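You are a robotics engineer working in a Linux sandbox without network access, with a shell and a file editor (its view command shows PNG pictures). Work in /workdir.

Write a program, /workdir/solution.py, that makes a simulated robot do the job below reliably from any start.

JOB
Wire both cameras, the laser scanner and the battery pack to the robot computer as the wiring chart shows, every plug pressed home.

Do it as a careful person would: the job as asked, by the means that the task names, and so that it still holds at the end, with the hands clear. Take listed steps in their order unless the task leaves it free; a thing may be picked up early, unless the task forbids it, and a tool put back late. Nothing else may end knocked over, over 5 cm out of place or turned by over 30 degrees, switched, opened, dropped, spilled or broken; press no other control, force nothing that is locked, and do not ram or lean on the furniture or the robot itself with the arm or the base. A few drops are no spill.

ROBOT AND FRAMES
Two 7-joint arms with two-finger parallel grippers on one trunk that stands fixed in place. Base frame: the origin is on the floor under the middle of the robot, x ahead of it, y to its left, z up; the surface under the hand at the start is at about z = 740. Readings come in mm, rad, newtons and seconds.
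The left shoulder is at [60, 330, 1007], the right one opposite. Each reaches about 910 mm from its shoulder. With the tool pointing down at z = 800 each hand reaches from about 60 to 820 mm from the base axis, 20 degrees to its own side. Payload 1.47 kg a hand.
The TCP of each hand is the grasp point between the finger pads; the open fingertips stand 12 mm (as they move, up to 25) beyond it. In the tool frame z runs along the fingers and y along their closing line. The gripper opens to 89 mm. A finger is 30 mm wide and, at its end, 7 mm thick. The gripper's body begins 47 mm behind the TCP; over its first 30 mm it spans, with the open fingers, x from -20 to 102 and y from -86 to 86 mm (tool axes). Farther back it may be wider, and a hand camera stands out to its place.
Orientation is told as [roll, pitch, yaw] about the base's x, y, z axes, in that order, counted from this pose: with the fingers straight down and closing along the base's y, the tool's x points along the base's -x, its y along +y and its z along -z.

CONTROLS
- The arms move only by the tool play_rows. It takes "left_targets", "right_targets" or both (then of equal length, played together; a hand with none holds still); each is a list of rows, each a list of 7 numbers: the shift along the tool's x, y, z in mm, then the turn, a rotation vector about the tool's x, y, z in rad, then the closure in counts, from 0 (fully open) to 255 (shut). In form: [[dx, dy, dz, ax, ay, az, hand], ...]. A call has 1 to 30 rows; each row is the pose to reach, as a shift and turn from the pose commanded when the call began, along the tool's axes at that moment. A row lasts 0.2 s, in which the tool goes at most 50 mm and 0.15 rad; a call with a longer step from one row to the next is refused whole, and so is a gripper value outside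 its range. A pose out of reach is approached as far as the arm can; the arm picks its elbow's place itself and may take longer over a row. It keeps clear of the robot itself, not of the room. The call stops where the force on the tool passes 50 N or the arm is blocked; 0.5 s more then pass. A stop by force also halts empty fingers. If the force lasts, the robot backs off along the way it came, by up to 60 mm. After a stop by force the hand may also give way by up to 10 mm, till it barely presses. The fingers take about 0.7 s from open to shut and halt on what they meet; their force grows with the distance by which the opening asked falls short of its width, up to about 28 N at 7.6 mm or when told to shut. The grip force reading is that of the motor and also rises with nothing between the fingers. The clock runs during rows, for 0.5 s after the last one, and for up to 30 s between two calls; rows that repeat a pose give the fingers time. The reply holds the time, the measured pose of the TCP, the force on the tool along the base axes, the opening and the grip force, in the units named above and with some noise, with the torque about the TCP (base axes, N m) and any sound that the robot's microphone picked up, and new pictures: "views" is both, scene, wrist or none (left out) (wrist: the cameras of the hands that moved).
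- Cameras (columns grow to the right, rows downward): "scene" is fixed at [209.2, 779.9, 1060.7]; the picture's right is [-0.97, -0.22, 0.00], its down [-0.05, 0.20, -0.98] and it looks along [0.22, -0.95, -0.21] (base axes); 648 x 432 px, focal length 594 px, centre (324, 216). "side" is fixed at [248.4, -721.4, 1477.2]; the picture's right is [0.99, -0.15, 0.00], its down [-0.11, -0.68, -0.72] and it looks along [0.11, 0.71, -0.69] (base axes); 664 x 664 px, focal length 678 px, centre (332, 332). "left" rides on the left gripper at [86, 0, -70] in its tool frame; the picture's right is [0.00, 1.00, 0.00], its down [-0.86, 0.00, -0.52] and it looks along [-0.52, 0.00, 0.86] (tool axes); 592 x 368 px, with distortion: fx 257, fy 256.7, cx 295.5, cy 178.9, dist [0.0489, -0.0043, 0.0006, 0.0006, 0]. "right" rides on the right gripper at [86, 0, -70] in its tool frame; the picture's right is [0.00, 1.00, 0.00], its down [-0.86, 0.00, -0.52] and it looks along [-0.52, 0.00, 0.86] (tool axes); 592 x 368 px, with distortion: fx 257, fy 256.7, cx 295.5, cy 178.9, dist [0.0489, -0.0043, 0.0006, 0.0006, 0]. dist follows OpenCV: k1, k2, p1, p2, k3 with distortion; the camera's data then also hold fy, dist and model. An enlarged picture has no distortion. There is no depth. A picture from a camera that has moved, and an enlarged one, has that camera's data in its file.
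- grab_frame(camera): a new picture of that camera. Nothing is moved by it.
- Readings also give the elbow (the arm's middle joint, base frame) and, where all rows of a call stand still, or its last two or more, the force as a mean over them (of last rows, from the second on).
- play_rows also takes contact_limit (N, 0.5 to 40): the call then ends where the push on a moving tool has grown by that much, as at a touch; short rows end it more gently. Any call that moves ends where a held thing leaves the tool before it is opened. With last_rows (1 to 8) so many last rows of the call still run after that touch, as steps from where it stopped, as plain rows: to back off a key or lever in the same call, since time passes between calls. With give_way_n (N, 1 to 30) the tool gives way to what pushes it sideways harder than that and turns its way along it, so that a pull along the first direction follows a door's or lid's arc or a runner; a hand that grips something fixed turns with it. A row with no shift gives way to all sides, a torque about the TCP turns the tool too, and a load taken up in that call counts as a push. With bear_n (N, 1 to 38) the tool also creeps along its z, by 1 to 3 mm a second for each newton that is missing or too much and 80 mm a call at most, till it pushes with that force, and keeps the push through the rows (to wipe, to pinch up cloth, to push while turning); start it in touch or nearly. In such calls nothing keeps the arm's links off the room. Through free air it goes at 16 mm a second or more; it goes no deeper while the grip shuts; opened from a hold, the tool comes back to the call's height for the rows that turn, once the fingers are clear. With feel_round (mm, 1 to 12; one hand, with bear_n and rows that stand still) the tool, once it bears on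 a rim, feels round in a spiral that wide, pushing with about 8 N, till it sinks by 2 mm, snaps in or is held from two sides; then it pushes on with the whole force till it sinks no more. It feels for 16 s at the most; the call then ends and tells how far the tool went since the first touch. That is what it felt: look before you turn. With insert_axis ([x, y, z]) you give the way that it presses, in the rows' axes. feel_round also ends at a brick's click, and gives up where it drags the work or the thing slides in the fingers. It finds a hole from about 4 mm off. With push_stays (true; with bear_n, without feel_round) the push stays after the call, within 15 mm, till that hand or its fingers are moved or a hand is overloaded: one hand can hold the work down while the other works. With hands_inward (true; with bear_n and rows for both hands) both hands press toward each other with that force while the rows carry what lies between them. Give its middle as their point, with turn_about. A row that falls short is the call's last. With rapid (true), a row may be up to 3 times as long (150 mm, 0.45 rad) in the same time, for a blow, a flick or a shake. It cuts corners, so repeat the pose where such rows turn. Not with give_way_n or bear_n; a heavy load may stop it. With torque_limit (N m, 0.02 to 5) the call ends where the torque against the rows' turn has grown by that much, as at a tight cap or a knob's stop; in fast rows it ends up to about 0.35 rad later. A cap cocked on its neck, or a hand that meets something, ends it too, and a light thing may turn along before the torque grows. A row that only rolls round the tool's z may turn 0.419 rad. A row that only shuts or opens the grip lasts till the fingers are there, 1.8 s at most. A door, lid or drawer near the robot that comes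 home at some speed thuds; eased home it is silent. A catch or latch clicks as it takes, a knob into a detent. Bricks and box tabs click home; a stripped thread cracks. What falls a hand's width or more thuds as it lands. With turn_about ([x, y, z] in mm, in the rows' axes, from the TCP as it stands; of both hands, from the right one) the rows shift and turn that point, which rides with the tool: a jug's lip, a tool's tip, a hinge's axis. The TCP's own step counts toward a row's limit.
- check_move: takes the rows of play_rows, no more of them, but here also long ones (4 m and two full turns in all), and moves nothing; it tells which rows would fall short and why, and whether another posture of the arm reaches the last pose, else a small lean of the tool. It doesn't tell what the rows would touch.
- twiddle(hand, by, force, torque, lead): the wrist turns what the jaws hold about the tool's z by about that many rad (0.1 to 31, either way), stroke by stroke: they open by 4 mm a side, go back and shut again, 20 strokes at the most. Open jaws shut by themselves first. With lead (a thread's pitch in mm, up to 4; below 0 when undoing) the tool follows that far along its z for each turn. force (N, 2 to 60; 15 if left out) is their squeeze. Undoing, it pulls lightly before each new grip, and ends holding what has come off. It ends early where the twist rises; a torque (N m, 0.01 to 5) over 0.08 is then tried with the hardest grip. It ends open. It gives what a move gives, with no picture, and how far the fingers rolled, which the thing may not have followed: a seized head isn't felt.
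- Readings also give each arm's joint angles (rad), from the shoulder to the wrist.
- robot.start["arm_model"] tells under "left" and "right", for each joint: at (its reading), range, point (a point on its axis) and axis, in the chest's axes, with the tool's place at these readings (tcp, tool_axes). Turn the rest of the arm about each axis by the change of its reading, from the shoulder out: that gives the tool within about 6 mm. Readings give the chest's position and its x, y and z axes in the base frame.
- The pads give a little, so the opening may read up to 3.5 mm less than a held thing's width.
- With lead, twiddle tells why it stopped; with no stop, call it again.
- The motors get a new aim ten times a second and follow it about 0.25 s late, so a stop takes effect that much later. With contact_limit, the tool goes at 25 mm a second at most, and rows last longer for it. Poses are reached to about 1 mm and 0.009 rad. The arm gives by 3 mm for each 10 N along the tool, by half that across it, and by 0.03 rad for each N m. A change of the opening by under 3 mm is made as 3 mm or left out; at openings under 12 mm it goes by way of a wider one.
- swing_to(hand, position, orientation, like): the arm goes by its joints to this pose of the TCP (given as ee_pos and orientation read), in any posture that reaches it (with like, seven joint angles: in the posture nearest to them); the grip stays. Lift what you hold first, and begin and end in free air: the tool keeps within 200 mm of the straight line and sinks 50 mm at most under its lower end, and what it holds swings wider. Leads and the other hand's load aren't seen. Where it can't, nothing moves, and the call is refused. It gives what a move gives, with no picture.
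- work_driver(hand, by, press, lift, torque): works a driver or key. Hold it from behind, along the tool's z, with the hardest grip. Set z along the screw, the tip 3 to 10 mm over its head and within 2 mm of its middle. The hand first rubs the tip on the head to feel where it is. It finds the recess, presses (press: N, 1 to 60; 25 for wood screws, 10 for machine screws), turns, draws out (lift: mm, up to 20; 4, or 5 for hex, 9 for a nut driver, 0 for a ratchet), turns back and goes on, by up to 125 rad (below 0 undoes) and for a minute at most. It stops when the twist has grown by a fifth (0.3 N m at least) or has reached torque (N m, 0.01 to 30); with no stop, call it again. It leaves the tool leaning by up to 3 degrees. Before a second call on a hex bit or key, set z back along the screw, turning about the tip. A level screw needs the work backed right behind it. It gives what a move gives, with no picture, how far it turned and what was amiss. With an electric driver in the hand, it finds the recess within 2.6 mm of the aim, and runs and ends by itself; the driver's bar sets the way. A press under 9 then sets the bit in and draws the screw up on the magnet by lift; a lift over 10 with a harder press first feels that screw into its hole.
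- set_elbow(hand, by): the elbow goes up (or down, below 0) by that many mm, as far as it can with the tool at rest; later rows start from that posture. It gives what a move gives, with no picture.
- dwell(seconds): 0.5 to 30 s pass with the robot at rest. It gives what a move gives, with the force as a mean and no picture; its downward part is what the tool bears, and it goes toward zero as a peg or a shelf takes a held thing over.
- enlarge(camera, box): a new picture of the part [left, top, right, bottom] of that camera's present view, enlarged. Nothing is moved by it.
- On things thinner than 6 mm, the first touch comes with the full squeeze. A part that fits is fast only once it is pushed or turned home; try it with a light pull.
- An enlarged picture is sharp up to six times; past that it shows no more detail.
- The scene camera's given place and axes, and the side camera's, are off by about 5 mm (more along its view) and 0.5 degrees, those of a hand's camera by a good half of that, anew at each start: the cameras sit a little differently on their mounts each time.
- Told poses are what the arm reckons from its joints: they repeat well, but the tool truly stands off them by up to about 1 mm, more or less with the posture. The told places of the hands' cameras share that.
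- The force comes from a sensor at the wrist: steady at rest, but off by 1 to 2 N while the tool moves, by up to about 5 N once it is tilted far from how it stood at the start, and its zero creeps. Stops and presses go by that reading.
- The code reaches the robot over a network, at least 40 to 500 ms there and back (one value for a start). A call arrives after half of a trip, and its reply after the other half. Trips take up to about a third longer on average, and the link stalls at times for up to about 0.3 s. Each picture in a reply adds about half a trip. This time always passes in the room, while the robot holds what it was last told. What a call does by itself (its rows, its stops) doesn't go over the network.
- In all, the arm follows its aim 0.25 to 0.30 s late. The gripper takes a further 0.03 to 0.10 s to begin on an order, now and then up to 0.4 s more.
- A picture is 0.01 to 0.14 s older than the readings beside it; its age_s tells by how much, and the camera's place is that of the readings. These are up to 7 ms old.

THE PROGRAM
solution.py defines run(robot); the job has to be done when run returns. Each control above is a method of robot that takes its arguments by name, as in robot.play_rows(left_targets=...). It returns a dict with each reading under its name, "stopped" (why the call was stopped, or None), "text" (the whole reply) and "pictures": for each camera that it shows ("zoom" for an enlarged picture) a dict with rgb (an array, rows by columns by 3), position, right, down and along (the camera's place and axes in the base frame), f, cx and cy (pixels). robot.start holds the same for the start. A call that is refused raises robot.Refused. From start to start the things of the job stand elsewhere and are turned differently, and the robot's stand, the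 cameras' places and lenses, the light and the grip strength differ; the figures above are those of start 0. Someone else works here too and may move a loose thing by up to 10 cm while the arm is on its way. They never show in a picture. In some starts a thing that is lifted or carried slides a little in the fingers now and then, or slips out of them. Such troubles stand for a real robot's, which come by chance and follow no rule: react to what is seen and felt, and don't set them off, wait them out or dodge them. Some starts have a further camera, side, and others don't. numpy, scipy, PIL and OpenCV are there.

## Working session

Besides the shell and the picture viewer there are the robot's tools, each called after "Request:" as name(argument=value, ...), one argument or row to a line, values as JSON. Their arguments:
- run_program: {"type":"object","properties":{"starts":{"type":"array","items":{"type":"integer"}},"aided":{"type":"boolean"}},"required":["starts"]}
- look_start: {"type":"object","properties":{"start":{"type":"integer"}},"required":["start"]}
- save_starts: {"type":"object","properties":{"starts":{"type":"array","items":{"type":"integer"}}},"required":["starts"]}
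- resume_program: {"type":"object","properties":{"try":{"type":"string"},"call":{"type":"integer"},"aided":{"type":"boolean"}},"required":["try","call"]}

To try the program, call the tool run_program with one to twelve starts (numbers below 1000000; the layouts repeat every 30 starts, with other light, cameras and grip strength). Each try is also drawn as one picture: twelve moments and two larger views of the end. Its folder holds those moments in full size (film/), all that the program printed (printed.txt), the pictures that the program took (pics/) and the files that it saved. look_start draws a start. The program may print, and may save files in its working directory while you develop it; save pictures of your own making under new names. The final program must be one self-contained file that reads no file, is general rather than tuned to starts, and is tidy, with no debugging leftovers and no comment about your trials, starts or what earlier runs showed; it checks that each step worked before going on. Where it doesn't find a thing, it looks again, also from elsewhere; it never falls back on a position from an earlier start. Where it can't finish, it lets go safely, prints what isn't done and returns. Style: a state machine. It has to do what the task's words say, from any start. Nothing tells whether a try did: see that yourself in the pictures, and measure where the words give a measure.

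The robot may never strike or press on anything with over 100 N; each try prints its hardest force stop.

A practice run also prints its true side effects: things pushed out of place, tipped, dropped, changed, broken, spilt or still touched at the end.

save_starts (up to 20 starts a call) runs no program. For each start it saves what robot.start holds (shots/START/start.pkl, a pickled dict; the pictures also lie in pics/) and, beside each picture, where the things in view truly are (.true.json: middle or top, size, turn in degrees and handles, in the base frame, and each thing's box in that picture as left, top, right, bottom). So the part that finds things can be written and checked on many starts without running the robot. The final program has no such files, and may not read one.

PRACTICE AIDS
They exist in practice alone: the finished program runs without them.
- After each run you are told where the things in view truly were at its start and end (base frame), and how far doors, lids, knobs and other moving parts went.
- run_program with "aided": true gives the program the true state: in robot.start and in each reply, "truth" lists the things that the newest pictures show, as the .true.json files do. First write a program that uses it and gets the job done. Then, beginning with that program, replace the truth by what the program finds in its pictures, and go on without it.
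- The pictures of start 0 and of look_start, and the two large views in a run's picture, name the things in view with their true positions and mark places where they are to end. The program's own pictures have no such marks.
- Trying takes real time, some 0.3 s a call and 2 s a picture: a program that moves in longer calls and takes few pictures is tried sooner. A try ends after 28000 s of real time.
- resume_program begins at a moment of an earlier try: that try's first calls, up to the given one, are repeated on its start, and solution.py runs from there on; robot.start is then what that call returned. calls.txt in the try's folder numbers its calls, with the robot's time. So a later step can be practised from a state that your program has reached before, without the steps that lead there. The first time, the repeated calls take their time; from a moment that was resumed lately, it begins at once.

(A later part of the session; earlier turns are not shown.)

```bash
cd /workdir && cat src/a_head.py src/b_geom.py src/c_arm.py src/d_hand.py src/e_rig.py
```

```text
"""Wire the sensor rig: two cameras, the laser scanner and the battery pack to the computer.

The plugs lie on the bench and the sockets face up.  Each plug is therefore taken
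with a leaning hand, turned nose down, lined up with its socket in the hand
camera's picture and pressed home.  Lengths are in mm, angles in rad.
"""
import functools
import itertools
import re
from collections import Counter
from dataclasses import dataclass, replace

import cv2
import numpy as np
from scipy.optimize import least_squares
from scipy.spatial.transform import Rotation

cv2.setNumThreads(1)

# ---------------------------------------------------------------- geometry

EX, EY, EZ = np.eye(3)
HANDS = ("left", "right")
SIDE = {"left": 1.0, "right": -1.0}
TOOL_DOWN = np.diag([-1.0, 1.0, -1.0])


def unit(v):
    v = np.asarray(v, float)
    return v / np.linalg.norm(v, axis=-1, keepdims=True)


def turn(vector):
    return Rotation.from_rotvec(vector).as_matrix()


def turn_vector(matrix):
    return Rotation.from_matrix(matrix).as_rotvec()


def angle_between(a, b):
    """Angle between two orientations."""
    trace = np.einsum("...ij,...ij->...", a, b)
    return np.arccos(np.clip((trace - 1) / 2, -1, 1))


class Pose:
    """A place p and an orientation R, whose columns are the axes."""

    def __init__(self, p, R):
        self.p, self.R = np.array(p, float), np.array(R, float)

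    def __mul__(self, other):
        return Pose(self.p + self.R @ other.p, self.R @ other.R)

    def inverse(self):
        return Pose(-self.R.T @ self.p, self.R.T)

    def apply(self, points):
        return np.asarray(points, float) @ self.R.T + self.p

    def shifted(self, by):
        return Pose(self.p + by, self.R)

    def nudged(self, step):
        """Shifted by step[:3] and turned by step[3:6], both in its own axes."""
        return self * Pose(step[:3], turn(step[3:6]))

    def toward(self, other, share):
        swing = turn_vector(self.R.T @ other.R)
        return Pose(self.p + share * (other.p - self.p), self.R @ turn(share * swing))


class View:
    """A picture together with its camera (x right, y down, z along the view)."""

    def __init__(self, picture, mount_error=None):
        self.rgb = np.ascontiguousarray(picture["rgb"][:, :, :3])
        u, _, vt = np.linalg.svd(np.stack([picture[k] for k in ("right", "down", "along")], 1))
        self.camera = Pose(picture["position"], u @ vt)
        if mount_error is not None:
            self.camera = self.camera * mount_error
        self.f = np.array([picture["f"], picture.get("fy", picture["f"])], float)
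        self.centre = np.array([picture["cx"], picture["cy"]], float) - 0.5
        self.dist = np.array(picture.get("dist", np.zeros(5)), float)
        self.size = np.array(self.rgb.shape[1::-1])
        self.colours = {}
        self.covers = []  # outlines of what stands in front of the plugs

    def project(self, points):
        local = (np.asarray(points, float) - self.camera.p) @ self.camera.R
        flat = local[..., :2] / np.maximum(local[..., 2:], 1e-3)
        if self.dist.any():
            r2 = np.minimum((flat ** 2).sum(-1, keepdims=True), 4.0)
            flat = flat * (1 + self.dist[0] * r2 + self.dist[1] * r2 ** 2)
        return self.centre + self.f * flat

    def rays(self, pixels):
        bent = (np.asarray(pixels, float) - self.centre) / self.f
        flat = bent
        for _ in range(5 if self.dist.any() else 0):
            r2 = (flat ** 2).sum(-1, keepdims=True)
            flat = bent / (1 + self.dist[0] * r2 + self.dist[1] * r2 ** 2)
        return unit(np.concatenate([flat, np.ones_like(flat[..., :1])], -1)) @ self.camera.R.T

    def on_level(self, pixels, z):
        rays = self.rays(pixels)
        return self.camera.p + rays * (z - self.camera.p[2]) / np.minimum(rays[..., 2:], -1e-3)

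    def scale(self, point):
        """Pixels to the mm at that point."""
        return self.f[0] / ((point - self.camera.p) @ self.camera.R[:, 2])

    def shows(self, pixels, margin=0):
        return ((pixels >= margin) & (pixels <= self.size - 1 - margin)).all(-1)


def sample(image, pixels):
    """Values of an image at fractional pixels; zero outside of it."""
    pixels = np.clip(np.asarray(pixels, np.float32), -9, 9000)
    flat = pixels.reshape(-1, 2)
    count = len(flat)
    grid = np.zeros((-(-count // 1024) * 1024, 2), np.float32)
    grid[:count] = flat
    values = cv2.remap(image, grid.reshape(-1, 1024, 2), None, cv2.INTER_LINEAR)
    return values.reshape(-1, *image.shape[2:])[:count].reshape(pixels.shape[:-1] + image.shape[2:])


def level_grid(xs, ys, z):
    x, y = np.meshgrid(xs, ys, indexing="ij")
    return np.stack([x, y, np.full(x.shape, float(z))], -1)


# ---------------------------------------------------------------- arms

WORST_STRAIN = 20.0


def short(value, wanted, span):
    """A cost for falling short of what is wanted."""
    return (np.clip(wanted - value, 0, None) / span) ** 2


def cross_matrix(a):
    return np.array([[0, -a[2], a[1]], [a[2], 0, -a[0]], [-a[1], a[0], 0]])


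class Arm:
    """Kinematics of one arm, for many postures (rows of q) at once."""

    def __init__(self, start, hand):
        model = start["arm_model"][hand]
        chest = Pose(start["chest position"], np.array(start["chest axes"]).T)
        self.side = SIDE[hand]
        self.zero = np.array(model["at"])
        self.low, self.high = np.array(model["range"]).T
        self.points = chest.apply(model["point"])
        self.axes = unit(np.array(model["axis"]) @ chest.R.T)
        self.tool = chest * Pose(model["tcp"], np.array(model["tool_axes"]).T)
        self.cross = [cross_matrix(a) for a in self.axes]
        rng = np.random.default_rng(0)
        self.seeds = rng.uniform([-0.4, 0.1, -0.9, 1.4, -2.0, -1.1, -2.9],
                                 [1.6, 0.9, 0.9, 2.6, 2.0, 1.7, 2.9], (40, 7))

    def forward(self, q):
        """Tool places, tool orientations, joint points and joint axes."""
        R, shift = np.tile(np.eye(3), (len(q), 1, 1)), np.zeros((len(q), 3))
        points, axes = [], []
        for i, K in enumerate(self.cross):
            points.append(R @ self.points[i] + shift)
            axes.append(R @ self.axes[i])
            angle = (q[:, i] - self.zero[i])[:, None, None]
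            R = R @ (np.eye(3) + np.sin(angle) * K + (1 - np.cos(angle)) * (K @ K))
            shift = points[-1] - R @ self.points[i]
        return R @ self.tool.p + shift, R @ self.tool.R, np.stack(points, 1), np.stack(axes, 1)

    @staticmethod
    def jacobian(p, points, axes):
        return np.concatenate([np.cross(axes, p[:, None] - points) / 300, axes], 2).transpose(0, 2, 1)

    def solve(self, p, R, seeds, rounds=24, shy=0.7):
        """Postures near the seeds that reach the poses, and which of them do.

        With shy at 0 the joints move as little as they can, as they do in play_rows.
        """
        q = np.array(seeds, float)
        for k in range(rounds + 1):
            at, now, points, axes = self.forward(q)
            error = np.concatenate([(p - at) / 300, turn_vector(R @ now.transpose(0, 2, 1))], 1)
            if k == rounds:
                return q, np.linalg.norm(error, axis=1) < 0.005
            J = self.jacobian(at, points, axes)
            spare = np.clip(self.low + 0.3 - q, 0, None) - np.clip(q - self.high + 0.3, 0, None)
            spare *= shy * (k < rounds - 4)
            rest = error - np.einsum("nij,nj->ni", J, spare)
            gain = np.linalg.solve(J @ J.transpose(0, 2, 1) + 1e-3 * np.eye(6), rest[..., None])
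            step = spare + (J.transpose(0, 2, 1) @ gain)[..., 0]
            step *= np.minimum(1, 0.5 / (np.abs(step).max(1, keepdims=True) + 1e-9))
            q = np.clip(q + step, self.low, self.high)

    def balls(self, q):
        """Balls that cover the arm: centres (posture, ball, 3) and radii."""
        p, R, points, _ = self.forward(q)
        shoulder, elbow, wrist, flange = (points[:, i] for i in (1, 3, 5, 6))
        head = flange - 90 * R[:, :, 2]
        chain = [(shoulder + s * (elbow - shoulder), 75) for s in (0, 0.33, 0.66, 1)]
        chain += [(elbow + s * (wrist - elbow), 70) for s in (0.25, 0.5, 0.75, 1)]
        chain += [(head, 55), (flange, 50), (p - 85 * R[:, :, 2], 60), (p - 15 * R[:, :, 2], 45),
                  (p + R @ HAND_CAMERA.p, 28)]
        return np.stack([c for c, _ in chain], 1), np.array([r for _, r in chain], float)

    def strain(self, q, ground, others, nimble=True):
        """How awkward each posture is; from about 10 on it is not to be used."""
        p, _, points, axes = self.forward(q)
        centres, radii = self.balls(q)
        margin = np.minimum(q - self.low, self.high - q)
        cost = short(margin, 0.3, 0.085).sum(1)
        elbow = points[:, 3]
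        cost += short(elbow[:, 2], 1190, 45) + short(self.side * elbow[:, 1], 170, 65)
        cost += short(-q[:, 3], -2.65, 0.09) + short(q[:, 3], 1.0, 0.22) + short(q[:, 5], -0.9, 0.15)
        if nimble:
            cost += short(np.linalg.svd(self.jacobian(p, points, axes), compute_uv=False)[:, -1], 0.28, 0.075)
        trunk = np.linalg.norm(centres[:, 6:, :2] - self.points[0, :2], axis=2) - radii[6:] - 60
        trunk = np.hypot(np.maximum(trunk, 0), np.clip(centres[:, 6:, 2] - self.points[0, 2] - 70, 0, None))
        cost += short(trunk.min(1), 40, 10)
        forearm = np.linalg.norm(centres[:, 5:8] - centres[:, -1:], axis=2).min(1) - 95
        cost += short(forearm, 30, 10)
        apart = np.linalg.norm(centres[:, :, None] - others[0], axis=3) - radii[:, None] - others[1]
        cost += short(apart.min((1, 2)), 60, 17)
        undersides = centres[:, 4:10, None] + radii[4:10, None, None] * np.array([[0, 0, -1], [0.8, 0, -0.6]])
        room = ground.headroom(undersides).min((1, 2))
        return cost + short(room, 30, 7) + short(room, 4, 0.6)

    def postures(self, R, paths, ground, others, near):
        """Postures from which rows can lead the tool along a path.

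        Each path is a row of places, passed with its orientation in R.  Returns, for
        every posture found, the number of its path, the joints at the path's first and
        last place, and the worst strain on the way.
        """
        seeds = np.vstack([near, self.seeds])
        which = np.repeat(np.arange(len(paths)), len(seeds))
        first, reached = self.solve(paths[which, 0], R[which], np.tile(seeds, (len(paths), 1)))
        cost = np.where(reached, self.strain(first, ground, others), np.inf)
        last = first
        for leg in range(1, paths.shape[1]):
            for share in (0.25, 0.5, 0.75, 1):
                which, first, last, cost = (v[cost < WORST_STRAIN] for v in (which, first, last, cost))
                if not len(which):
                    break
                place = (1 - share) * paths[which, leg - 1] + share * paths[which, leg]
                last, reached = self.solve(place, R[which], last, 2, 0)
                cost = np.where(reached, np.maximum(cost, self.strain(last, ground, others)), np.inf)
        return [v[cost < WORST_STRAIN] for v in (which, first, last, cost)]

    def swings(self, start, goal):
        """Rows of postures to swing through: with the joints turning evenly, and near the straight line."""
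        shares = np.linspace(0, 1, int(np.abs(goal - start).max() / 0.8) + 2)[:, None]
        even = start + shares * (goal - start)
        if len(even) == 2:
            return [even]
        p, R, _, _ = self.forward(even)
        straight = self.solve((p[0] + shares * (p[-1] - p[0]))[1:-1], R[1:-1], even[1:-1], 12)[0]
        return [even, np.vstack([start, straight, goal])]


# ---------------------------------------------------------------- the hand

HAND_CAMERA = Pose([86, 0, -70], turn([0, -0.543, 0]) @ turn([0, 0, np.pi / 2]))
FINGER_WIDTH, FINGER_END = 30.0, 24.6
SHOW_GAP = 36.0
SHOWN_CORNERS = np.array([[15, 25.05, 23.2], [15, -25.05, 23.2]])  # of the fingers, at that opening


def looking(place, target, down):
    """The tool's pose that puts its camera at a place, aimed at a target."""
    along = unit(np.asarray(target, float) - place)
    right = unit(np.cross(down, along))
    return Pose(place, np.stack([right, np.cross(along, right), along], 1)) * HAND_CAMERA.inverse()


def box_skin(low, high, step):
    """Points on the faces of a box."""
    sides = [np.linspace(a, b, int(np.ceil((b - a) / step)) + 1) for a, b in zip(low, high)]
    points = np.stack(np.meshgrid(*sides), -1).reshape(-1, 3)
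    return points[((points == low) | (points == high)).any(1)]


def finger_boxes(gap):
    """The corners of the two fingers' ends."""
    return [np.array(list(itertools.product((-15, 15), (side * gap / 2, side * (gap / 2 + 7)), (-12, FINGER_END))))
            for side in (1, -1)]


BODY_SKIN = np.vstack([box_skin((-33, -50, -170), (33, 50, -50), 14), box_skin((-60, -22, -124), (-37, 22, -87), 12),
                       box_skin((76, -14, -104), (112, 14, -70), 12)])  # the gripper's body and the camera


@functools.cache
def hand_skin(gap):
    """Points on the hand with its fingers so far open, and the room that each is to be left."""
    inner = gap / 2
    finger = [box_skin((-15, max(inner - 4, 0), -12), (15, inner + 7, FINGER_END), 5),
              box_skin((-10, inner + 7, -22), (10, inner + 16, 13), 7)]
    finger += [box_skin((-9, inner + y, z - 14), (9, inner + y + 10, z), 9)
               for y, z in ((12, -20), (22, -28), (32, -35), (42, -42))]
    fingers = np.vstack(finger + [part * [1, -1, 1] for part in finger])
    return np.vstack([fingers, BODY_SKIN]), np.repeat([0.0, 6.0], [len(fingers), len(BODY_SKIN)])


# ---------------------------------------------------------------- the rig

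BENCH = 740.0
WORK_MIDDLE = np.array([550.0, 0.0, 0.0])

# Half sizes (x, y) of the holes and how round their corners are.
HOLES = {"usb": (2.85, 6.6, 0.0), "net": (4.6, 6.35, 0.0), "barrel": (3.15, 3.15, 3.15)}
RIM = 0.8

# Each socket: its place from the middle of the computer's row of ports, its
# kind, and how light the top round it is (0 is the hole, 1 the rim).
SOCKETS = {
    "LEFT": ((14, 205, 788), "usb", 2.0),
    "LASER": ((-14, 128, 778), "net", 0.3),
    "CAM A": ((0, 54, 788), "usb", 0.1),
    "CAM B": ((0, 18, 788), "usb", 0.1),
    "NET": ((0, -18, 788), "net", 0.1),
    "12 V": ((0, -54, 788), "barrel", 0.1),
    "BATT": ((-10, -128, 782), "barrel", 0.4),
    "RIGHT": ((14, -205, 788), "usb", 2.0),
}


def socket_scores(view, name, place, reach, step):
    """How much the picture looks like that socket at each level offset from a place."""
    _, kind, top = SOCKETS[name]
    half_x, half_y, corner = HOLES[kind]
    xs, ys = (step * np.arange(-n, n + 1) for n in (int((half_x + 3) / step), int((half_y + 3) / step)))
    beyond = np.abs(level_grid(xs, ys, 0)[..., :2]) - [half_x - corner, half_y - corner]
    outside = np.linalg.norm(np.maximum(beyond, 0), axis=2) + np.minimum(beyond.max(2), 0) - corner
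    pattern = np.clip(outside / step + 0.5, 0, 1) + (top - 1) * np.clip((outside - RIM) / step + 0.5, 0, 1)
    to_mm = np.linalg.inv(view.project(place + np.eye(3)[:2]) - view.project(place))
    blur = np.minimum(np.hypot(1.1 * np.linalg.norm(to_mm, axis=0), 0.15), 3.0) / step
    pattern = cv2.GaussianBlur(pattern.astype(np.float32), (0, 0), sigmaX=blur[1], sigmaY=blur[0])

    n = int(reach / step)
    xs, ys = (step * np.arange(-n - len(v) // 2, n + len(v) // 2 + 1) for v in (xs, ys))
    pixels = view.project(level_grid(place[0] + xs, place[1] + ys, place[2]))
    patch = sample(view.rgb.mean(2).astype(np.float32), pixels)
    patch += np.random.default_rng(0).normal(0, 0.7, patch.shape).astype(np.float32)
    scores = cv2.matchTemplate(patch, pattern, cv2.TM_CCOEFF_NORMED)
    unseen = cv2.matchTemplate(np.float32(~view.shows(pixels)), np.ones_like(pattern), cv2.TM_CCORR)
    return np.where(unseen < 0.5, scores, 0)


def peak(scores):
    """The best offset from the middle of a score map, in its steps, and the score."""
    i, j = np.unravel_index(scores.argmax(), scores.shape)
    at = np.array([i, j], float)
    if not (0 < i < scores.shape[0] - 1 and 0 < j < scores.shape[1] - 1):
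        return at * 0, 0.0
    for axis, (a, b, c) in enumerate((scores[i - 1:i + 2, j], scores[i, j - 1:j + 2])):
        at[axis] += 0.5 * (a - c) / min(a - 2 * b + c, -1e-9)
    return at - (np.array(scores.shape) - 1) / 2, float(scores[i, j])


def spot_socket(view, name, place, reach):
    """The pixel of a socket that is expected near a place, or None."""
    if not view.shows(view.project(place), 5) or view.scale(place) < 0:
        return None
    step = float(np.clip(0.8 / view.scale(place), 0.15, 0.4))
    offset, score = peak(socket_scores(view, name, place, reach, step))
    return view.project(place + [*(offset * step), 0]) if score > 0.72 else None


def spot_fingertip(view, tool, corner):
    """The pixel of a finger's outer corner, given in the tool's frame, against the bench; or None."""
    step, outward = 0.1, np.sign(corner[1])
    axes = np.array([[0, outward, 0], [0, 0, 1]])
    offsets = level_grid(*2 * [step * np.arange(-110, 111)], 0)[..., :2]
    rgb = sample(view.rgb.astype(np.float32), view.project(tool.apply(corner + offsets @ axes)))
    dark, bright = np.percentile(rgb.max(2), [3, 80])
    light = np.maximum(rgb.max(2), 3 * np.ptp(rgb, axis=2))
    patch = np.clip((light - dark) / (bright - dark + 1), 0.35, 0.7).astype(np.float32)
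    patch += np.random.default_rng(0).normal(0, 0.01, patch.shape).astype(np.float32)
    pattern = np.clip(offsets[80:-80, 80:-80].max(2) / 0.3 + 0.5, 0, 1).astype(np.float32)
    offset, score = peak(cv2.matchTemplate(patch, pattern, cv2.TM_CCOEFF_NORMED))
    return view.project(tool.apply(corner + step * offset @ axes)) if score > 0.85 else None


def find_rig(views):
    """The rig's origin, from the pattern of all its sockets; None if that is not plain."""
    step, total = 0.7, 0
    for view in views:
        scores = 0
        for name, (place, _, _) in SOCKETS.items():
            likeness = np.maximum(socket_scores(view, name, WORK_MIDDLE + place, 230, step), 0)
            scores += cv2.dilate(likeness ** 3, np.ones((5, 5)))
        total += cv2.dilate(scores, np.ones((21, 21)))
    offset, score = peak(cv2.GaussianBlur(total, (0, 0), 5))
    return WORK_MIDDLE + [*(offset * step), 0] if score > 4.5 else None


class Rig:
    """Where the rig stands and how the hand cameras sit, from all sockets and fingertips seen so far."""

    def __init__(self, origin):
        self.first = origin
        self.values = np.zeros(15)
        self.sightings = []

    @property
    def origin(self):
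        return self.first + self.values[:3]

    def socket(self, name):
        return self.origin + SOCKETS[name][0]

    def mount_error(self, hand):
        values = self.values[3:].reshape(2, 6)[HANDS.index(hand)]
        return Pose(values[:3], turn(values[3:]))

    def learn_sockets(self, picture, hand, names, reach):
        """Take in those of the named sockets that the picture shows.

        Returns for each the place on its line of sight that is nearest to where it should be.
        """
        told, view = View(picture), View(picture, self.mount_error(hand))
        pixels = {name: spot_socket(view, name, self.socket(name), reach) for name in names}
        pixels = {name: pixel for name, pixel in pixels.items() if pixel is not None}
        for name, pixel in pixels.items():
            doubt = np.hypot(0.25 / view.scale(self.socket(name)), 0.4)
            self.add(hand, told, pixel, self.first + SOCKETS[name][0], told.camera.R, doubt)
        self.adjust()
        view = View(picture, self.mount_error(hand))
        rays = {name: view.rays(pixel) for name, pixel in pixels.items()}
        return {name: view.camera.p + ray * ((self.socket(name) - view.camera.p) @ ray) for name, ray in rays.items()}

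    def learn_fingers(self, picture, hand, tool, corners):
        """Take in the fingers' corners, given in the tool's frame; returns whether the picture shows them."""
        told, view = View(picture), View(picture, self.mount_error(hand))
        pixels = [spot_fingertip(view, tool, corner) for corner in corners]
        if any(pixel is None for pixel in pixels):
            return False
        for corner, pixel in zip(corners, pixels):
            self.add(hand, told, pixel, tool.apply(corner), np.zeros((3, 3)), 0.1)
        self.adjust()
        return True

    def add(self, hand, told, pixel, place, moves_with_rig, doubt):
        ray = told.rays(pixel) @ told.camera.R
        self.sightings.append((HANDS.index(hand), told.camera.inverse().apply(place), moves_with_rig, ray, doubt))

    def adjust(self):
        if not self.sightings:
            return
        hands, places, axes, rays, doubts = (np.array(v) for v in zip(*self.sightings))
        spread = np.array([30, 30, 1.0] + 2 * [1.6, 1.6, 3.5, 0.004, 0.004, 0.004])

        def misses(values):
            mounts = values[3:].reshape(2, 6)[hands]
            seen = Rotation.from_rotvec(-mounts[:, 3:]).apply(places + values[:3] @ axes - mounts[:, :3])
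            miss = np.cross(seen, rays) / doubts[:, None]
            miss /= (1 + axes.any((1, 2))[:, None] * (miss ** 2).sum(1, keepdims=True) / 6) ** 0.4
            return np.concatenate([miss.ravel(), values / spread])

        self.values = least_squares(misses, self.values, x_scale=spread, max_nfev=60).x
```

```bash
cd /workdir && cat src/f_plug.py
```

```text
# ---------------------------------------------------------------- plugs in pictures
# A plug's frame: x toward its tip, y across its width, z through its thickness.

CORD_RADIUS = 2.3


def rounded_box(middle, half, radius):
    """Points whose hull is a box with rounded edges."""
    steps = np.array(np.meshgrid(*3 * [[-1, -0.45, 0, 0.45, 1]])).reshape(3, -1).T
    ways = unit(steps[np.abs(steps).max(1) == 1])
    corners = np.array(np.meshgrid(*3 * [[-1, 1]])).reshape(3, -1).T
    return np.vstack([middle + c * (np.array(half) - radius) + radius * ways[(ways * c >= 0).all(1)]
                      for c in corners])


def cone(x0, r0, x1, r1):
    angles = np.linspace(0, 2 * np.pi, 16, endpoint=False)
    return np.array([[x, r * np.cos(a), r * np.sin(a)] for x, r in ((x0, r0), (x1, r1)) for a in angles])


class Lead:
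    """One lead: its colour, the shape of its two plugs and the sockets that it joins."""

    def __init__(self, name, port, device, length, hue, tint, body, rounding, tip):
        self.name, self.port, self.device, self.length = name, port, device, length
        self.sockets = (port, device)
        self.hue, self.tint = hue, np.array(tint, np.float32)
        self.half = np.array(body) / 2
        self.rounding = rounding
        self.keyless = SOCKETS[port][1] == "barrel"
        self.depth = tip[0]
        self.nose = np.array([self.half[0] + self.depth, 0, 0])
        self.body = rounded_box(np.zeros(3), self.half, rounding)
        self.tip = rounded_box(self.nose - [self.depth / 2, 0, 0], np.array(tip) / 2, 0.5)
        self.boot = cone(-self.half[0], 3.85, -self.half[0] - 10, 2.7)
        self.stub = cone(-self.half[0] - 9, CORD_RADIUS, -self.half[0] - 18, CORD_RADIUS)

    def layers(self, view):
        """The picture's mask of this colour, and how strongly each pixel is tinted with it."""
        if self.name not in view.colours:
            rgb = cv2.GaussianBlur(view.rgb.astype(np.float32), (0, 0), 0.7)
            hue, saturation, value = cv2.split(cv2.cvtColor(rgb, cv2.COLOR_RGB2HSV))
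            mask = np.abs((hue - self.hue[0] + 180) % 360 - 180) < self.hue[1]
            mask &= (saturation > 0.36) & (saturation * value > 9)
            view.colours[self.name] = mask.astype(np.float32), (rgb @ self.tint) * 200 / (value + 100)
        return view.colours[self.name]


LEADS = (
    Lead("red", "12 V", "BATT", 245, (356, 13), (1, -1, 0), (27.5, 11.6, 11.6), 3.8, (10, 5.5, 5.5)),
    Lead("green", "NET", "LASER", 285, (135, 22), (0, 1, -1), (28, 17, 12), 1.6, (13, 12, 8)),
    Lead("orange", "CAM B", "LEFT", 325, (23, 13), (1, 0, -1), (28, 17, 10), 1.6, (9, 12, 4.5)),
    Lead("purple", "CAM A", "RIGHT", 365, (264, 20), (0, -1, 1), (28, 17, 10), 1.6, (9, 12, 4.5)),
)
THICK = 4.2  # more than a cord's or a boot's radius, less than a plug's
NUDGES = np.diag([0.1, 0.1, 0.1, 0.005, 0.005, 0.005])


def hull(view, points):
    """The points that make the outline of a convex part, in order, and their pixels."""
    pixels = view.project(points)
    order = cv2.convexHull(pixels.astype(np.float32), returnPoints=False)[:, 0]
    return points[order], pixels[order]


def within(polygon, pixels, margin):
    edges = np.roll(polygon, -1, 0) - polygon
    normals = unit(edges[:, ::-1] * [1, -1] + 1e-12)
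    return (((pixels[:, None] - polygon) * normals).sum(2) < margin).all(1)


def outline(view, lead, pose):
    """Points along the free outline of a plug's coloured parts, and their normals in the picture."""
    body, boot, tip, stub = (hull(view, pose.apply(part)) for part in (lead.body, lead.boot, lead.tip, lead.stub))
    from_ahead = (view.camera.p - pose.p) @ pose.R[:, 0] > lead.half[0]
    scale = view.scale(pose.p)
    points, normals = [], []
    for (corners, pixels), covers in ((body, [boot, stub] + [tip] * int(from_ahead)), (boot, [body, stub])):
        edges = np.roll(pixels, -1, 0) - pixels
        run = np.concatenate([[0], np.cumsum(np.linalg.norm(edges, axis=1))])
        stations = np.arange(0, run[-1], scale)
        k = np.searchsorted(run, stations, "right") - 1
        share = ((stations - run[k]) / (run[k + 1] - run[k]))[:, None]
        at = pixels[k] + share * edges[k]
        free = view.shows(at, 3)
        for cover in [part[1] for part in covers] + view.covers:
            free &= ~within(cover, at, 0.4 * scale)
        points.append((corners[k] + share * (np.roll(corners, -1, 0) - corners)[k])[free])
        normals.append(unit(edges[k][:, ::-1] * [1, -1])[free])
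    return np.vstack(points), np.vstack(normals)


def edge_offsets(view, lead, points, normals, reach):
    """How far outward, in mm, the colour's edge lies from each outline point; nan where none is."""
    mask, tint = lead.layers(view)
    scale = view.scale(points.mean(0))
    steps = np.arange(-int(2 * reach * scale) - 8, int(2 * reach * scale) + 9) / 2
    pixels = view.project(points)[:, None] + steps[:, None] * normals[:, None]
    inside, level = sample(mask, pixels), sample(tint, pixels)
    fall = level[:, 4:-8] - level[:, 8:-4]
    ends = (inside[:, :-12] > 0.5) & (inside[:, 12:] < 0.5)
    steps = steps[6:-6]
    crest = np.zeros(fall.shape, bool)
    crest[:, 1:-1] = (fall[:, 1:-1] >= fall[:, :-2]) & (fall[:, 1:-1] > fall[:, 2:])
    merit = np.where(ends & crest, fall / (1 + (steps / (reach * scale)) ** 2), 0)
    rows, k = np.arange(len(points)), np.clip(merit.argmax(1), 1, len(steps) - 2)
    a, b, c = fall[rows, k - 1], fall[rows, k], fall[rows, k + 1]
    found = steps[k] + 0.25 * (a - c) / np.minimum(a - 2 * b + c, -1e-6)
    return np.where(merit.max(1) > 2, found / scale, np.nan)


def even_share(weight, doubt):
    """How much of an even offset all round the outline is to be put down to blur and shade."""
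    total = weight @ weight + 1e-9
    return (1 - 1 / np.sqrt(1 + total * doubt ** 2)) / total


def edge_rows(view, lead, pose, reach):
    """How well a plug's outline meets the colour's edges, from 0 to 1, and weighted equations for a better fit.

    Their columns stand for a nudge of the plug, a shift across the picture, and the edge's offset.
    """
    points, normals = outline(view, lead, pose) if view.scale(pose.p) > 0 else ([], [])
    if len(points) < 8:
        return 0.0, np.zeros((0, 9))
    offsets = edge_offsets(view, lead, points, normals, reach)
    scale, found = view.scale(pose.p), np.isfinite(offsets)
    doubt = np.hypot(0.8 / scale, 0.1)
    points, normals, offsets = points[found], normals[found], offsets[found]
    moved = np.array([view.project((pose.nudged(nudge) * pose.inverse()).apply(points)) for nudge in NUDGES])
    slopes = ((moved - view.project(points)) * normals).sum(2).T / scale / NUDGES.diagonal()
    weight = 0.35 / doubt / np.hypot(1, offsets / max(reach / 3, doubt)) ** 1.5
    rows = np.column_stack([slopes, normals, offsets]) * weight[:, None]
    rows -= np.outer(weight, weight @ rows) * even_share(weight, doubt)
    return np.exp(-0.5 * (offsets / (doubt + 0.15)) ** 2).sum() / len(found), rows


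def fit_plug(views, lead, pose, reaches=(5, 4, 3, 2, 1.5, 1, 1), holds=None):
    """Move a plug's pose till its outline meets the colour's edges in all views.

    Two cameras may disagree a little.  holds(pose) may give further misses, each in units of its own
    doubt.  Returns the pose and, for each view, the share of the outline that has an edge on it.
    """
    count = len(views)
    shares, shifts, firmness = np.zeros(count), np.zeros((count, 2)), 1.5 if count > 1 else 100
    for reach in reaches:
        system = [np.column_stack([np.diag([0.3, 0.3, 0.3, 4, 4, 4] + 2 * count * [firmness]),
                                   np.append(np.zeros(6), -firmness * shifts)])]
        for n, view in enumerate(views):
            shares[n], rows = edge_rows(view, lead, pose.shifted(view.camera.R[:, :2] @ shifts[n]), reach)
            system.append(np.column_stack([rows[:, :6], np.kron(np.eye(count)[[n]], rows[:, 6:8]), rows[:, 8]]))
        if holds:
            miss = holds(pose)
            slopes = np.array([holds(pose.nudged(nudge)) - miss for nudge in NUDGES]).T / NUDGES.diagonal()
            system.append(np.column_stack([slopes, np.zeros((len(miss), 2 * count)), -miss]))
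        system = np.vstack(system)
        step = np.linalg.lstsq(system[:, :-1], system[:, -1], rcond=None)[0]
        pose, shifts = pose.nudged(step), shifts + step[6:].reshape(count, 2)
    return pose, shares


def rolled(pose, angle):
    return pose.nudged(np.array([0, 0, 0, angle, 0, 0]))


def pointing(way):
    """The orientation of a plug that points that way and lies as flat as it can."""
    across = unit(np.cross(EZ, way) + [0, 1e-6, 0])
    return np.stack([way, across, np.cross(way, across)], 1)


def unrolled(lead, plug):
    """The pose of a plug, with a round one taken to lie flat unless it stands."""
    return Pose(plug.p, pointing(plug.R[:, 0])) if lead.keyless and abs(plug.R[2, 0]) < 0.8 else plug


def lying(lead):
    """A hold for fit_plug that keeps a plug down on the bench."""
    return lambda pose: np.array([(pose.apply(lead.body)[:, 2].min() - BENCH) / 1.5, pose.R[2, 0] / 0.2])


def staying(plug, place_doubts, turn_doubts):
    """A hold for fit_plug that keeps a plug near a pose; the doubts are along and about its own axes."""
    back = plug.inverse()
    return lambda pose: np.concatenate([back.apply(pose.p) / place_doubts, turn_vector(back.R @ pose.R) / turn_doubts])


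def laid_flat(lead, plug):
    """The plug's pose laid exactly on the bench, or None if it does not lie on its broad side there."""
    tipped = abs(plug.R[2, 1]) > 0.2 and not (lead.keyless and abs(plug.R[2, 2]) < 0.2)
    if tipped or abs(plug.R[2, 0]) > 0.08 or plug.p[2] > BENCH + lead.half[2] + 2.5:
        return None
    return Pose([*plug.p[:2], BENCH + lead.half[2]], pointing(unit(plug.R[:, 0] * [1, 1, 0])))


def space_grid(low, high, step):
    return np.stack(np.meshgrid(*(np.arange(a, b + 1, step) for a, b in zip(low, high))), -1).reshape(-1, 3)


def girth_map(view, lead):
    """For each pixel: its distance from the edge of the lead's colour."""
    return cv2.distanceTransform(np.uint8(lead.layers(view)[0]), cv2.DIST_L2, 5)


def girths(views, maps, points):
    """For each view: half the width, in mm, of the colour where the points appear."""
    return np.array([sample(m, view.project(points)) / view.scale(points) for view, m in zip(views, maps)])


def thick_spots(views, lead, origin, known):
    """Places where the lead's colour is thicker than its cord, apart from known ones."""
    maps = [girth_map(view, lead) for view in views]

    def erase(place):
        for view, girth in zip(views, maps):
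            cv2.circle(girth, tuple(int(v) for v in view.project(place)), int(21 * view.scale(place)), 0, -1)

    for place in known:
        erase(place)
    spots = []
    in_space = space_grid(origin + [-340, -305, BENCH + 5], origin + [80, 290, BENCH + 110], 4)
    on_bench = space_grid(origin + [-340, -305, BENCH + 6], origin + [-45, 290, BENCH + 6], 2)
    for grid, agreed in ((in_space, np.min), (on_bench, np.max)):
        grid = grid[agreed(girths(views, maps, grid), 0) > THICK]
        for _ in range(3 if len(grid) else 0):
            thickness = agreed(girths(views, maps, grid), 0)
            if thickness.max() > THICK:
                spots.append(grid[thickness.argmax()])
                erase(spots[-1])
    return spots


def find_plug(views, lead, near):
    """The pose of the plug that close views show near a place, or None."""
    grid = space_grid(near - 16, near + 16, 2)
    grid = grid[grid[:, 2] > BENCH + 3]
    views = [view for view in views if girths([view], [girth_map(view, lead)], grid).max() > THICK]
    if not views:
        return None
    maps = [girth_map(view, lead) for view in views]
    ways = unit(np.random.default_rng(0).normal(size=(900, 3)))
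    if len(views) == 1:
        grid, ways = grid[grid[:, 2] < BENCH + 9], unit(ways * [1, 1, 0.1])
    thickness = girths(views, maps, grid).min(0) if len(grid) else np.zeros(1)
    if thickness.max() < 0.8 * THICK:
        return None
    middle = grid[thickness > 0.75 * thickness.max()].mean(0)
    stations = np.array([-30, -26, -22, -18, -12, -6, 6, 11, 21, 25])
    along = np.minimum(girths(views, maps, middle + stations[:, None, None] * ways), 2.5).sum(0)
    merits = np.where(stations < 20, 1, -1) @ along
    best, level = ways[merits.argmax()], ways[(merits - 99 * (np.abs(ways[:, 2]) > 0.15)).argmax()]
    holds = lying(lead) if len(views) == 1 else None
    found = None
    for way in (best, level, -level, -best):
        for roll in np.radians([0, 45] if lead.keyless else [0, 45, 90, 135]):
            pose, shares = fit_plug(views, lead, rolled(Pose(middle, pointing(way)), roll), holds=holds)
            if found is None or shares.sum() > found[1].sum():
                found = pose, shares
            if found[1].min() > 0.88:
                return found[0]
    return found[0] if found[1].max() > 0.8 or found[1].min() > 0.6 else None


def cord_spots(views, lead, origin, anchor):
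    """Poses along the lead's cord where nearly all views agree on it, the farthest from the anchor first."""
    points = space_grid(origin + [-340, -300, BENCH + 3], origin + [80, 280, BENCH + 110], 2)
    lacks = np.zeros(len(points), int)
    for view in views:
        lacks += sample(lead.layers(view)[0], view.project(points)) < 0.5
        points, lacks = points[lacks < 2], lacks[lacks < 2]
        if not len(points):
            return []
    spots = []
    for point in points[np.argsort(40 * lacks - np.linalg.norm(points - anchor, axis=1))]:
        apart = np.linalg.norm(points - point, axis=1)
        if len(spots) < 14 and (apart < 11).sum() > 15 and all(np.linalg.norm(point - s.p) > 18 for s in spots):
            near, weights = points[apart < 11], 5.0 ** -lacks[apart < 11]
            middle = np.average(near, 0, weights)
            spreads, ways = np.linalg.eigh(np.cov(near.T, aweights=weights))
            if spreads[2] > 3 * spreads[1]:
                spots.append(Pose(middle, pointing(ways[:, 2] * np.copysign(1, ways[:, 2] @ (middle - anchor)))))
    return spots


def meetings(views, leads, origin):
    """The patches of the bench in front of the rig, each as a list of places, where some of the leads meet."""
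    grid = level_grid(origin[0] + np.arange(-340, -44, 2), origin[1] + np.arange(-305, 296, 2), BENCH + 4)
    near = 0
    for lead in leads:
        seen = np.max([sample(lead.layers(view)[0], view.project(grid)) for view in views], 0) > 0.4
        near += cv2.dilate(np.uint8(seen), np.ones((5, 5)))
    count, labels = cv2.connectedComponents(np.uint8(near > 1))
    return sorted((grid[labels == k] for k in range(1, count)), key=len, reverse=True)[:8]


def lies_under(view, lead, other, place):
    """Whether a close view of a place shows the lead cut in two by the other."""
    scale = view.scale(place)

    def disc(size):
        return cv2.getStructuringElement(cv2.MORPH_ELLIPSE, 2 * (2 * round(size * scale / 2) + 1,))

    solid = cv2.morphologyEx(lead.layers(view)[0], cv2.MORPH_CLOSE, disc(1.2))
    _, labels, sizes, _ = cv2.connectedComponentsWithStats(np.uint8(solid))
    cord = cv2.morphologyEx(other.layers(view)[0], cv2.MORPH_OPEN, disc(2))
    touched = np.unique(labels[cv2.dilate(cord, disc(4)) > 0])
    return (sizes[touched[touched > 0], cv2.CC_STAT_AREA] > 20 * scale ** 2).sum() > 1


def seated(lead, socket, heading=0.0):
    """The pose of a plug that is home in the socket at that place."""
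    return Pose(socket + lead.half[0] * EZ, turn(heading * EZ) @ [[0, 0, -1], [0, -1, 0], [-1, 0, 0]])


def fills(views, lead, socket):
    """Whether any of the views shows something as thick as a plug, in the lead's colour, over the socket."""
    column = socket + np.arange(10, 25)[:, None] * EZ
    return girths(views, [girth_map(view, lead) for view in views], column).max() > 0.8 * THICK


def find_standing(views, lead, socket):
    """The pose of the lead's plug if the views show it standing in the socket, home or not; else None."""
    fits = [fit_plug(views, lead, seated(lead, socket + height * EZ, heading))
            for height in (0, lead.depth / 2) for heading in ((0, np.pi / 4) if lead.keyless else (0,))]
    plug, shares = max(fits, key=lambda fit: fit[1].sum())
    off = plug.apply(lead.nose) - socket
    stands = np.hypot(*off[:2]) < 4 and -lead.depth - 4 < off[2] < -1.5 and plug.R[2, 0] < -0.95
    return plug if stands and shares.mean() > 0.5 else None


def fit_near(view, lead, plug):
    """Correct a plug's pose, known from afar, by one close view; the likeliest guess that fits well is taken."""
    flat = laid_flat(lead, plug)
    guesses = [(flat, [4, 4, 0.1], [0.01, 0.005, 0.1])] if flat else []
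    guesses += [(rolled(plug, roll), [1.5] * 3, [0.06, 0.03, 0.05]) for roll in (0, -0.25, 0.25, -0.5, 0.5)]
    fits = []
    for pose, *doubts in guesses:
        if all(shares[0] < 0.75 for _, shares in fits):
            fits.append(fit_plug([view], lead, pose, holds=staying(pose, *doubts)))
    return max(enumerate(fits), key=lambda numbered: numbered[1][1][0] + 0.1 * (numbered[0] == 0))[1]


def span(lead, R, way):
    """How wide a plug is along a way."""
    return 11.8 if lead.keyless else 2 * np.abs(way @ R) @ lead.half


def squared(lead, held):
    """A plug's pose in the tool's frame once the fingers have shut on two of its sides."""
    way = unit(held.R[:, 0] * [1, 0, 1])
    flat = np.stack([way, EY, np.cross(way, EY)], 1)
    quarters = [flat @ turn(k * np.pi / 2 * EX) for k in range(4)]
    return Pose(held.p * [1, 0, 1], min(quarters, key=lambda R: angle_between(R, held.R)))


def fit_held(view, lead, before, tool, gap):
    """The pose of a plug in the fingers, from the hand's own camera and from how it sat before.

    The picture tells little of how far away the plug is, so in that direction it is taken to have stayed.
    """
    closing = tool.R[:, 1]
    across = 1.2 if abs(unit(before.p - view.camera.p) @ before.R[:, 0]) > 0.6 else 0.45
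    stays = staying(before, [1.2 if lead.keyless else 2.5, across, across], [0.3, 0.035, 0.035])

    def holds(pose):
        return np.array([(pose.p - tool.p) @ closing / 0.4, pose.R[:, 0] @ closing / 0.02,
                         (span(lead, pose.R, closing) - gap) / 0.5, *stays(pose)])

    return fit_plug([view], lead, before, holds=holds)
```

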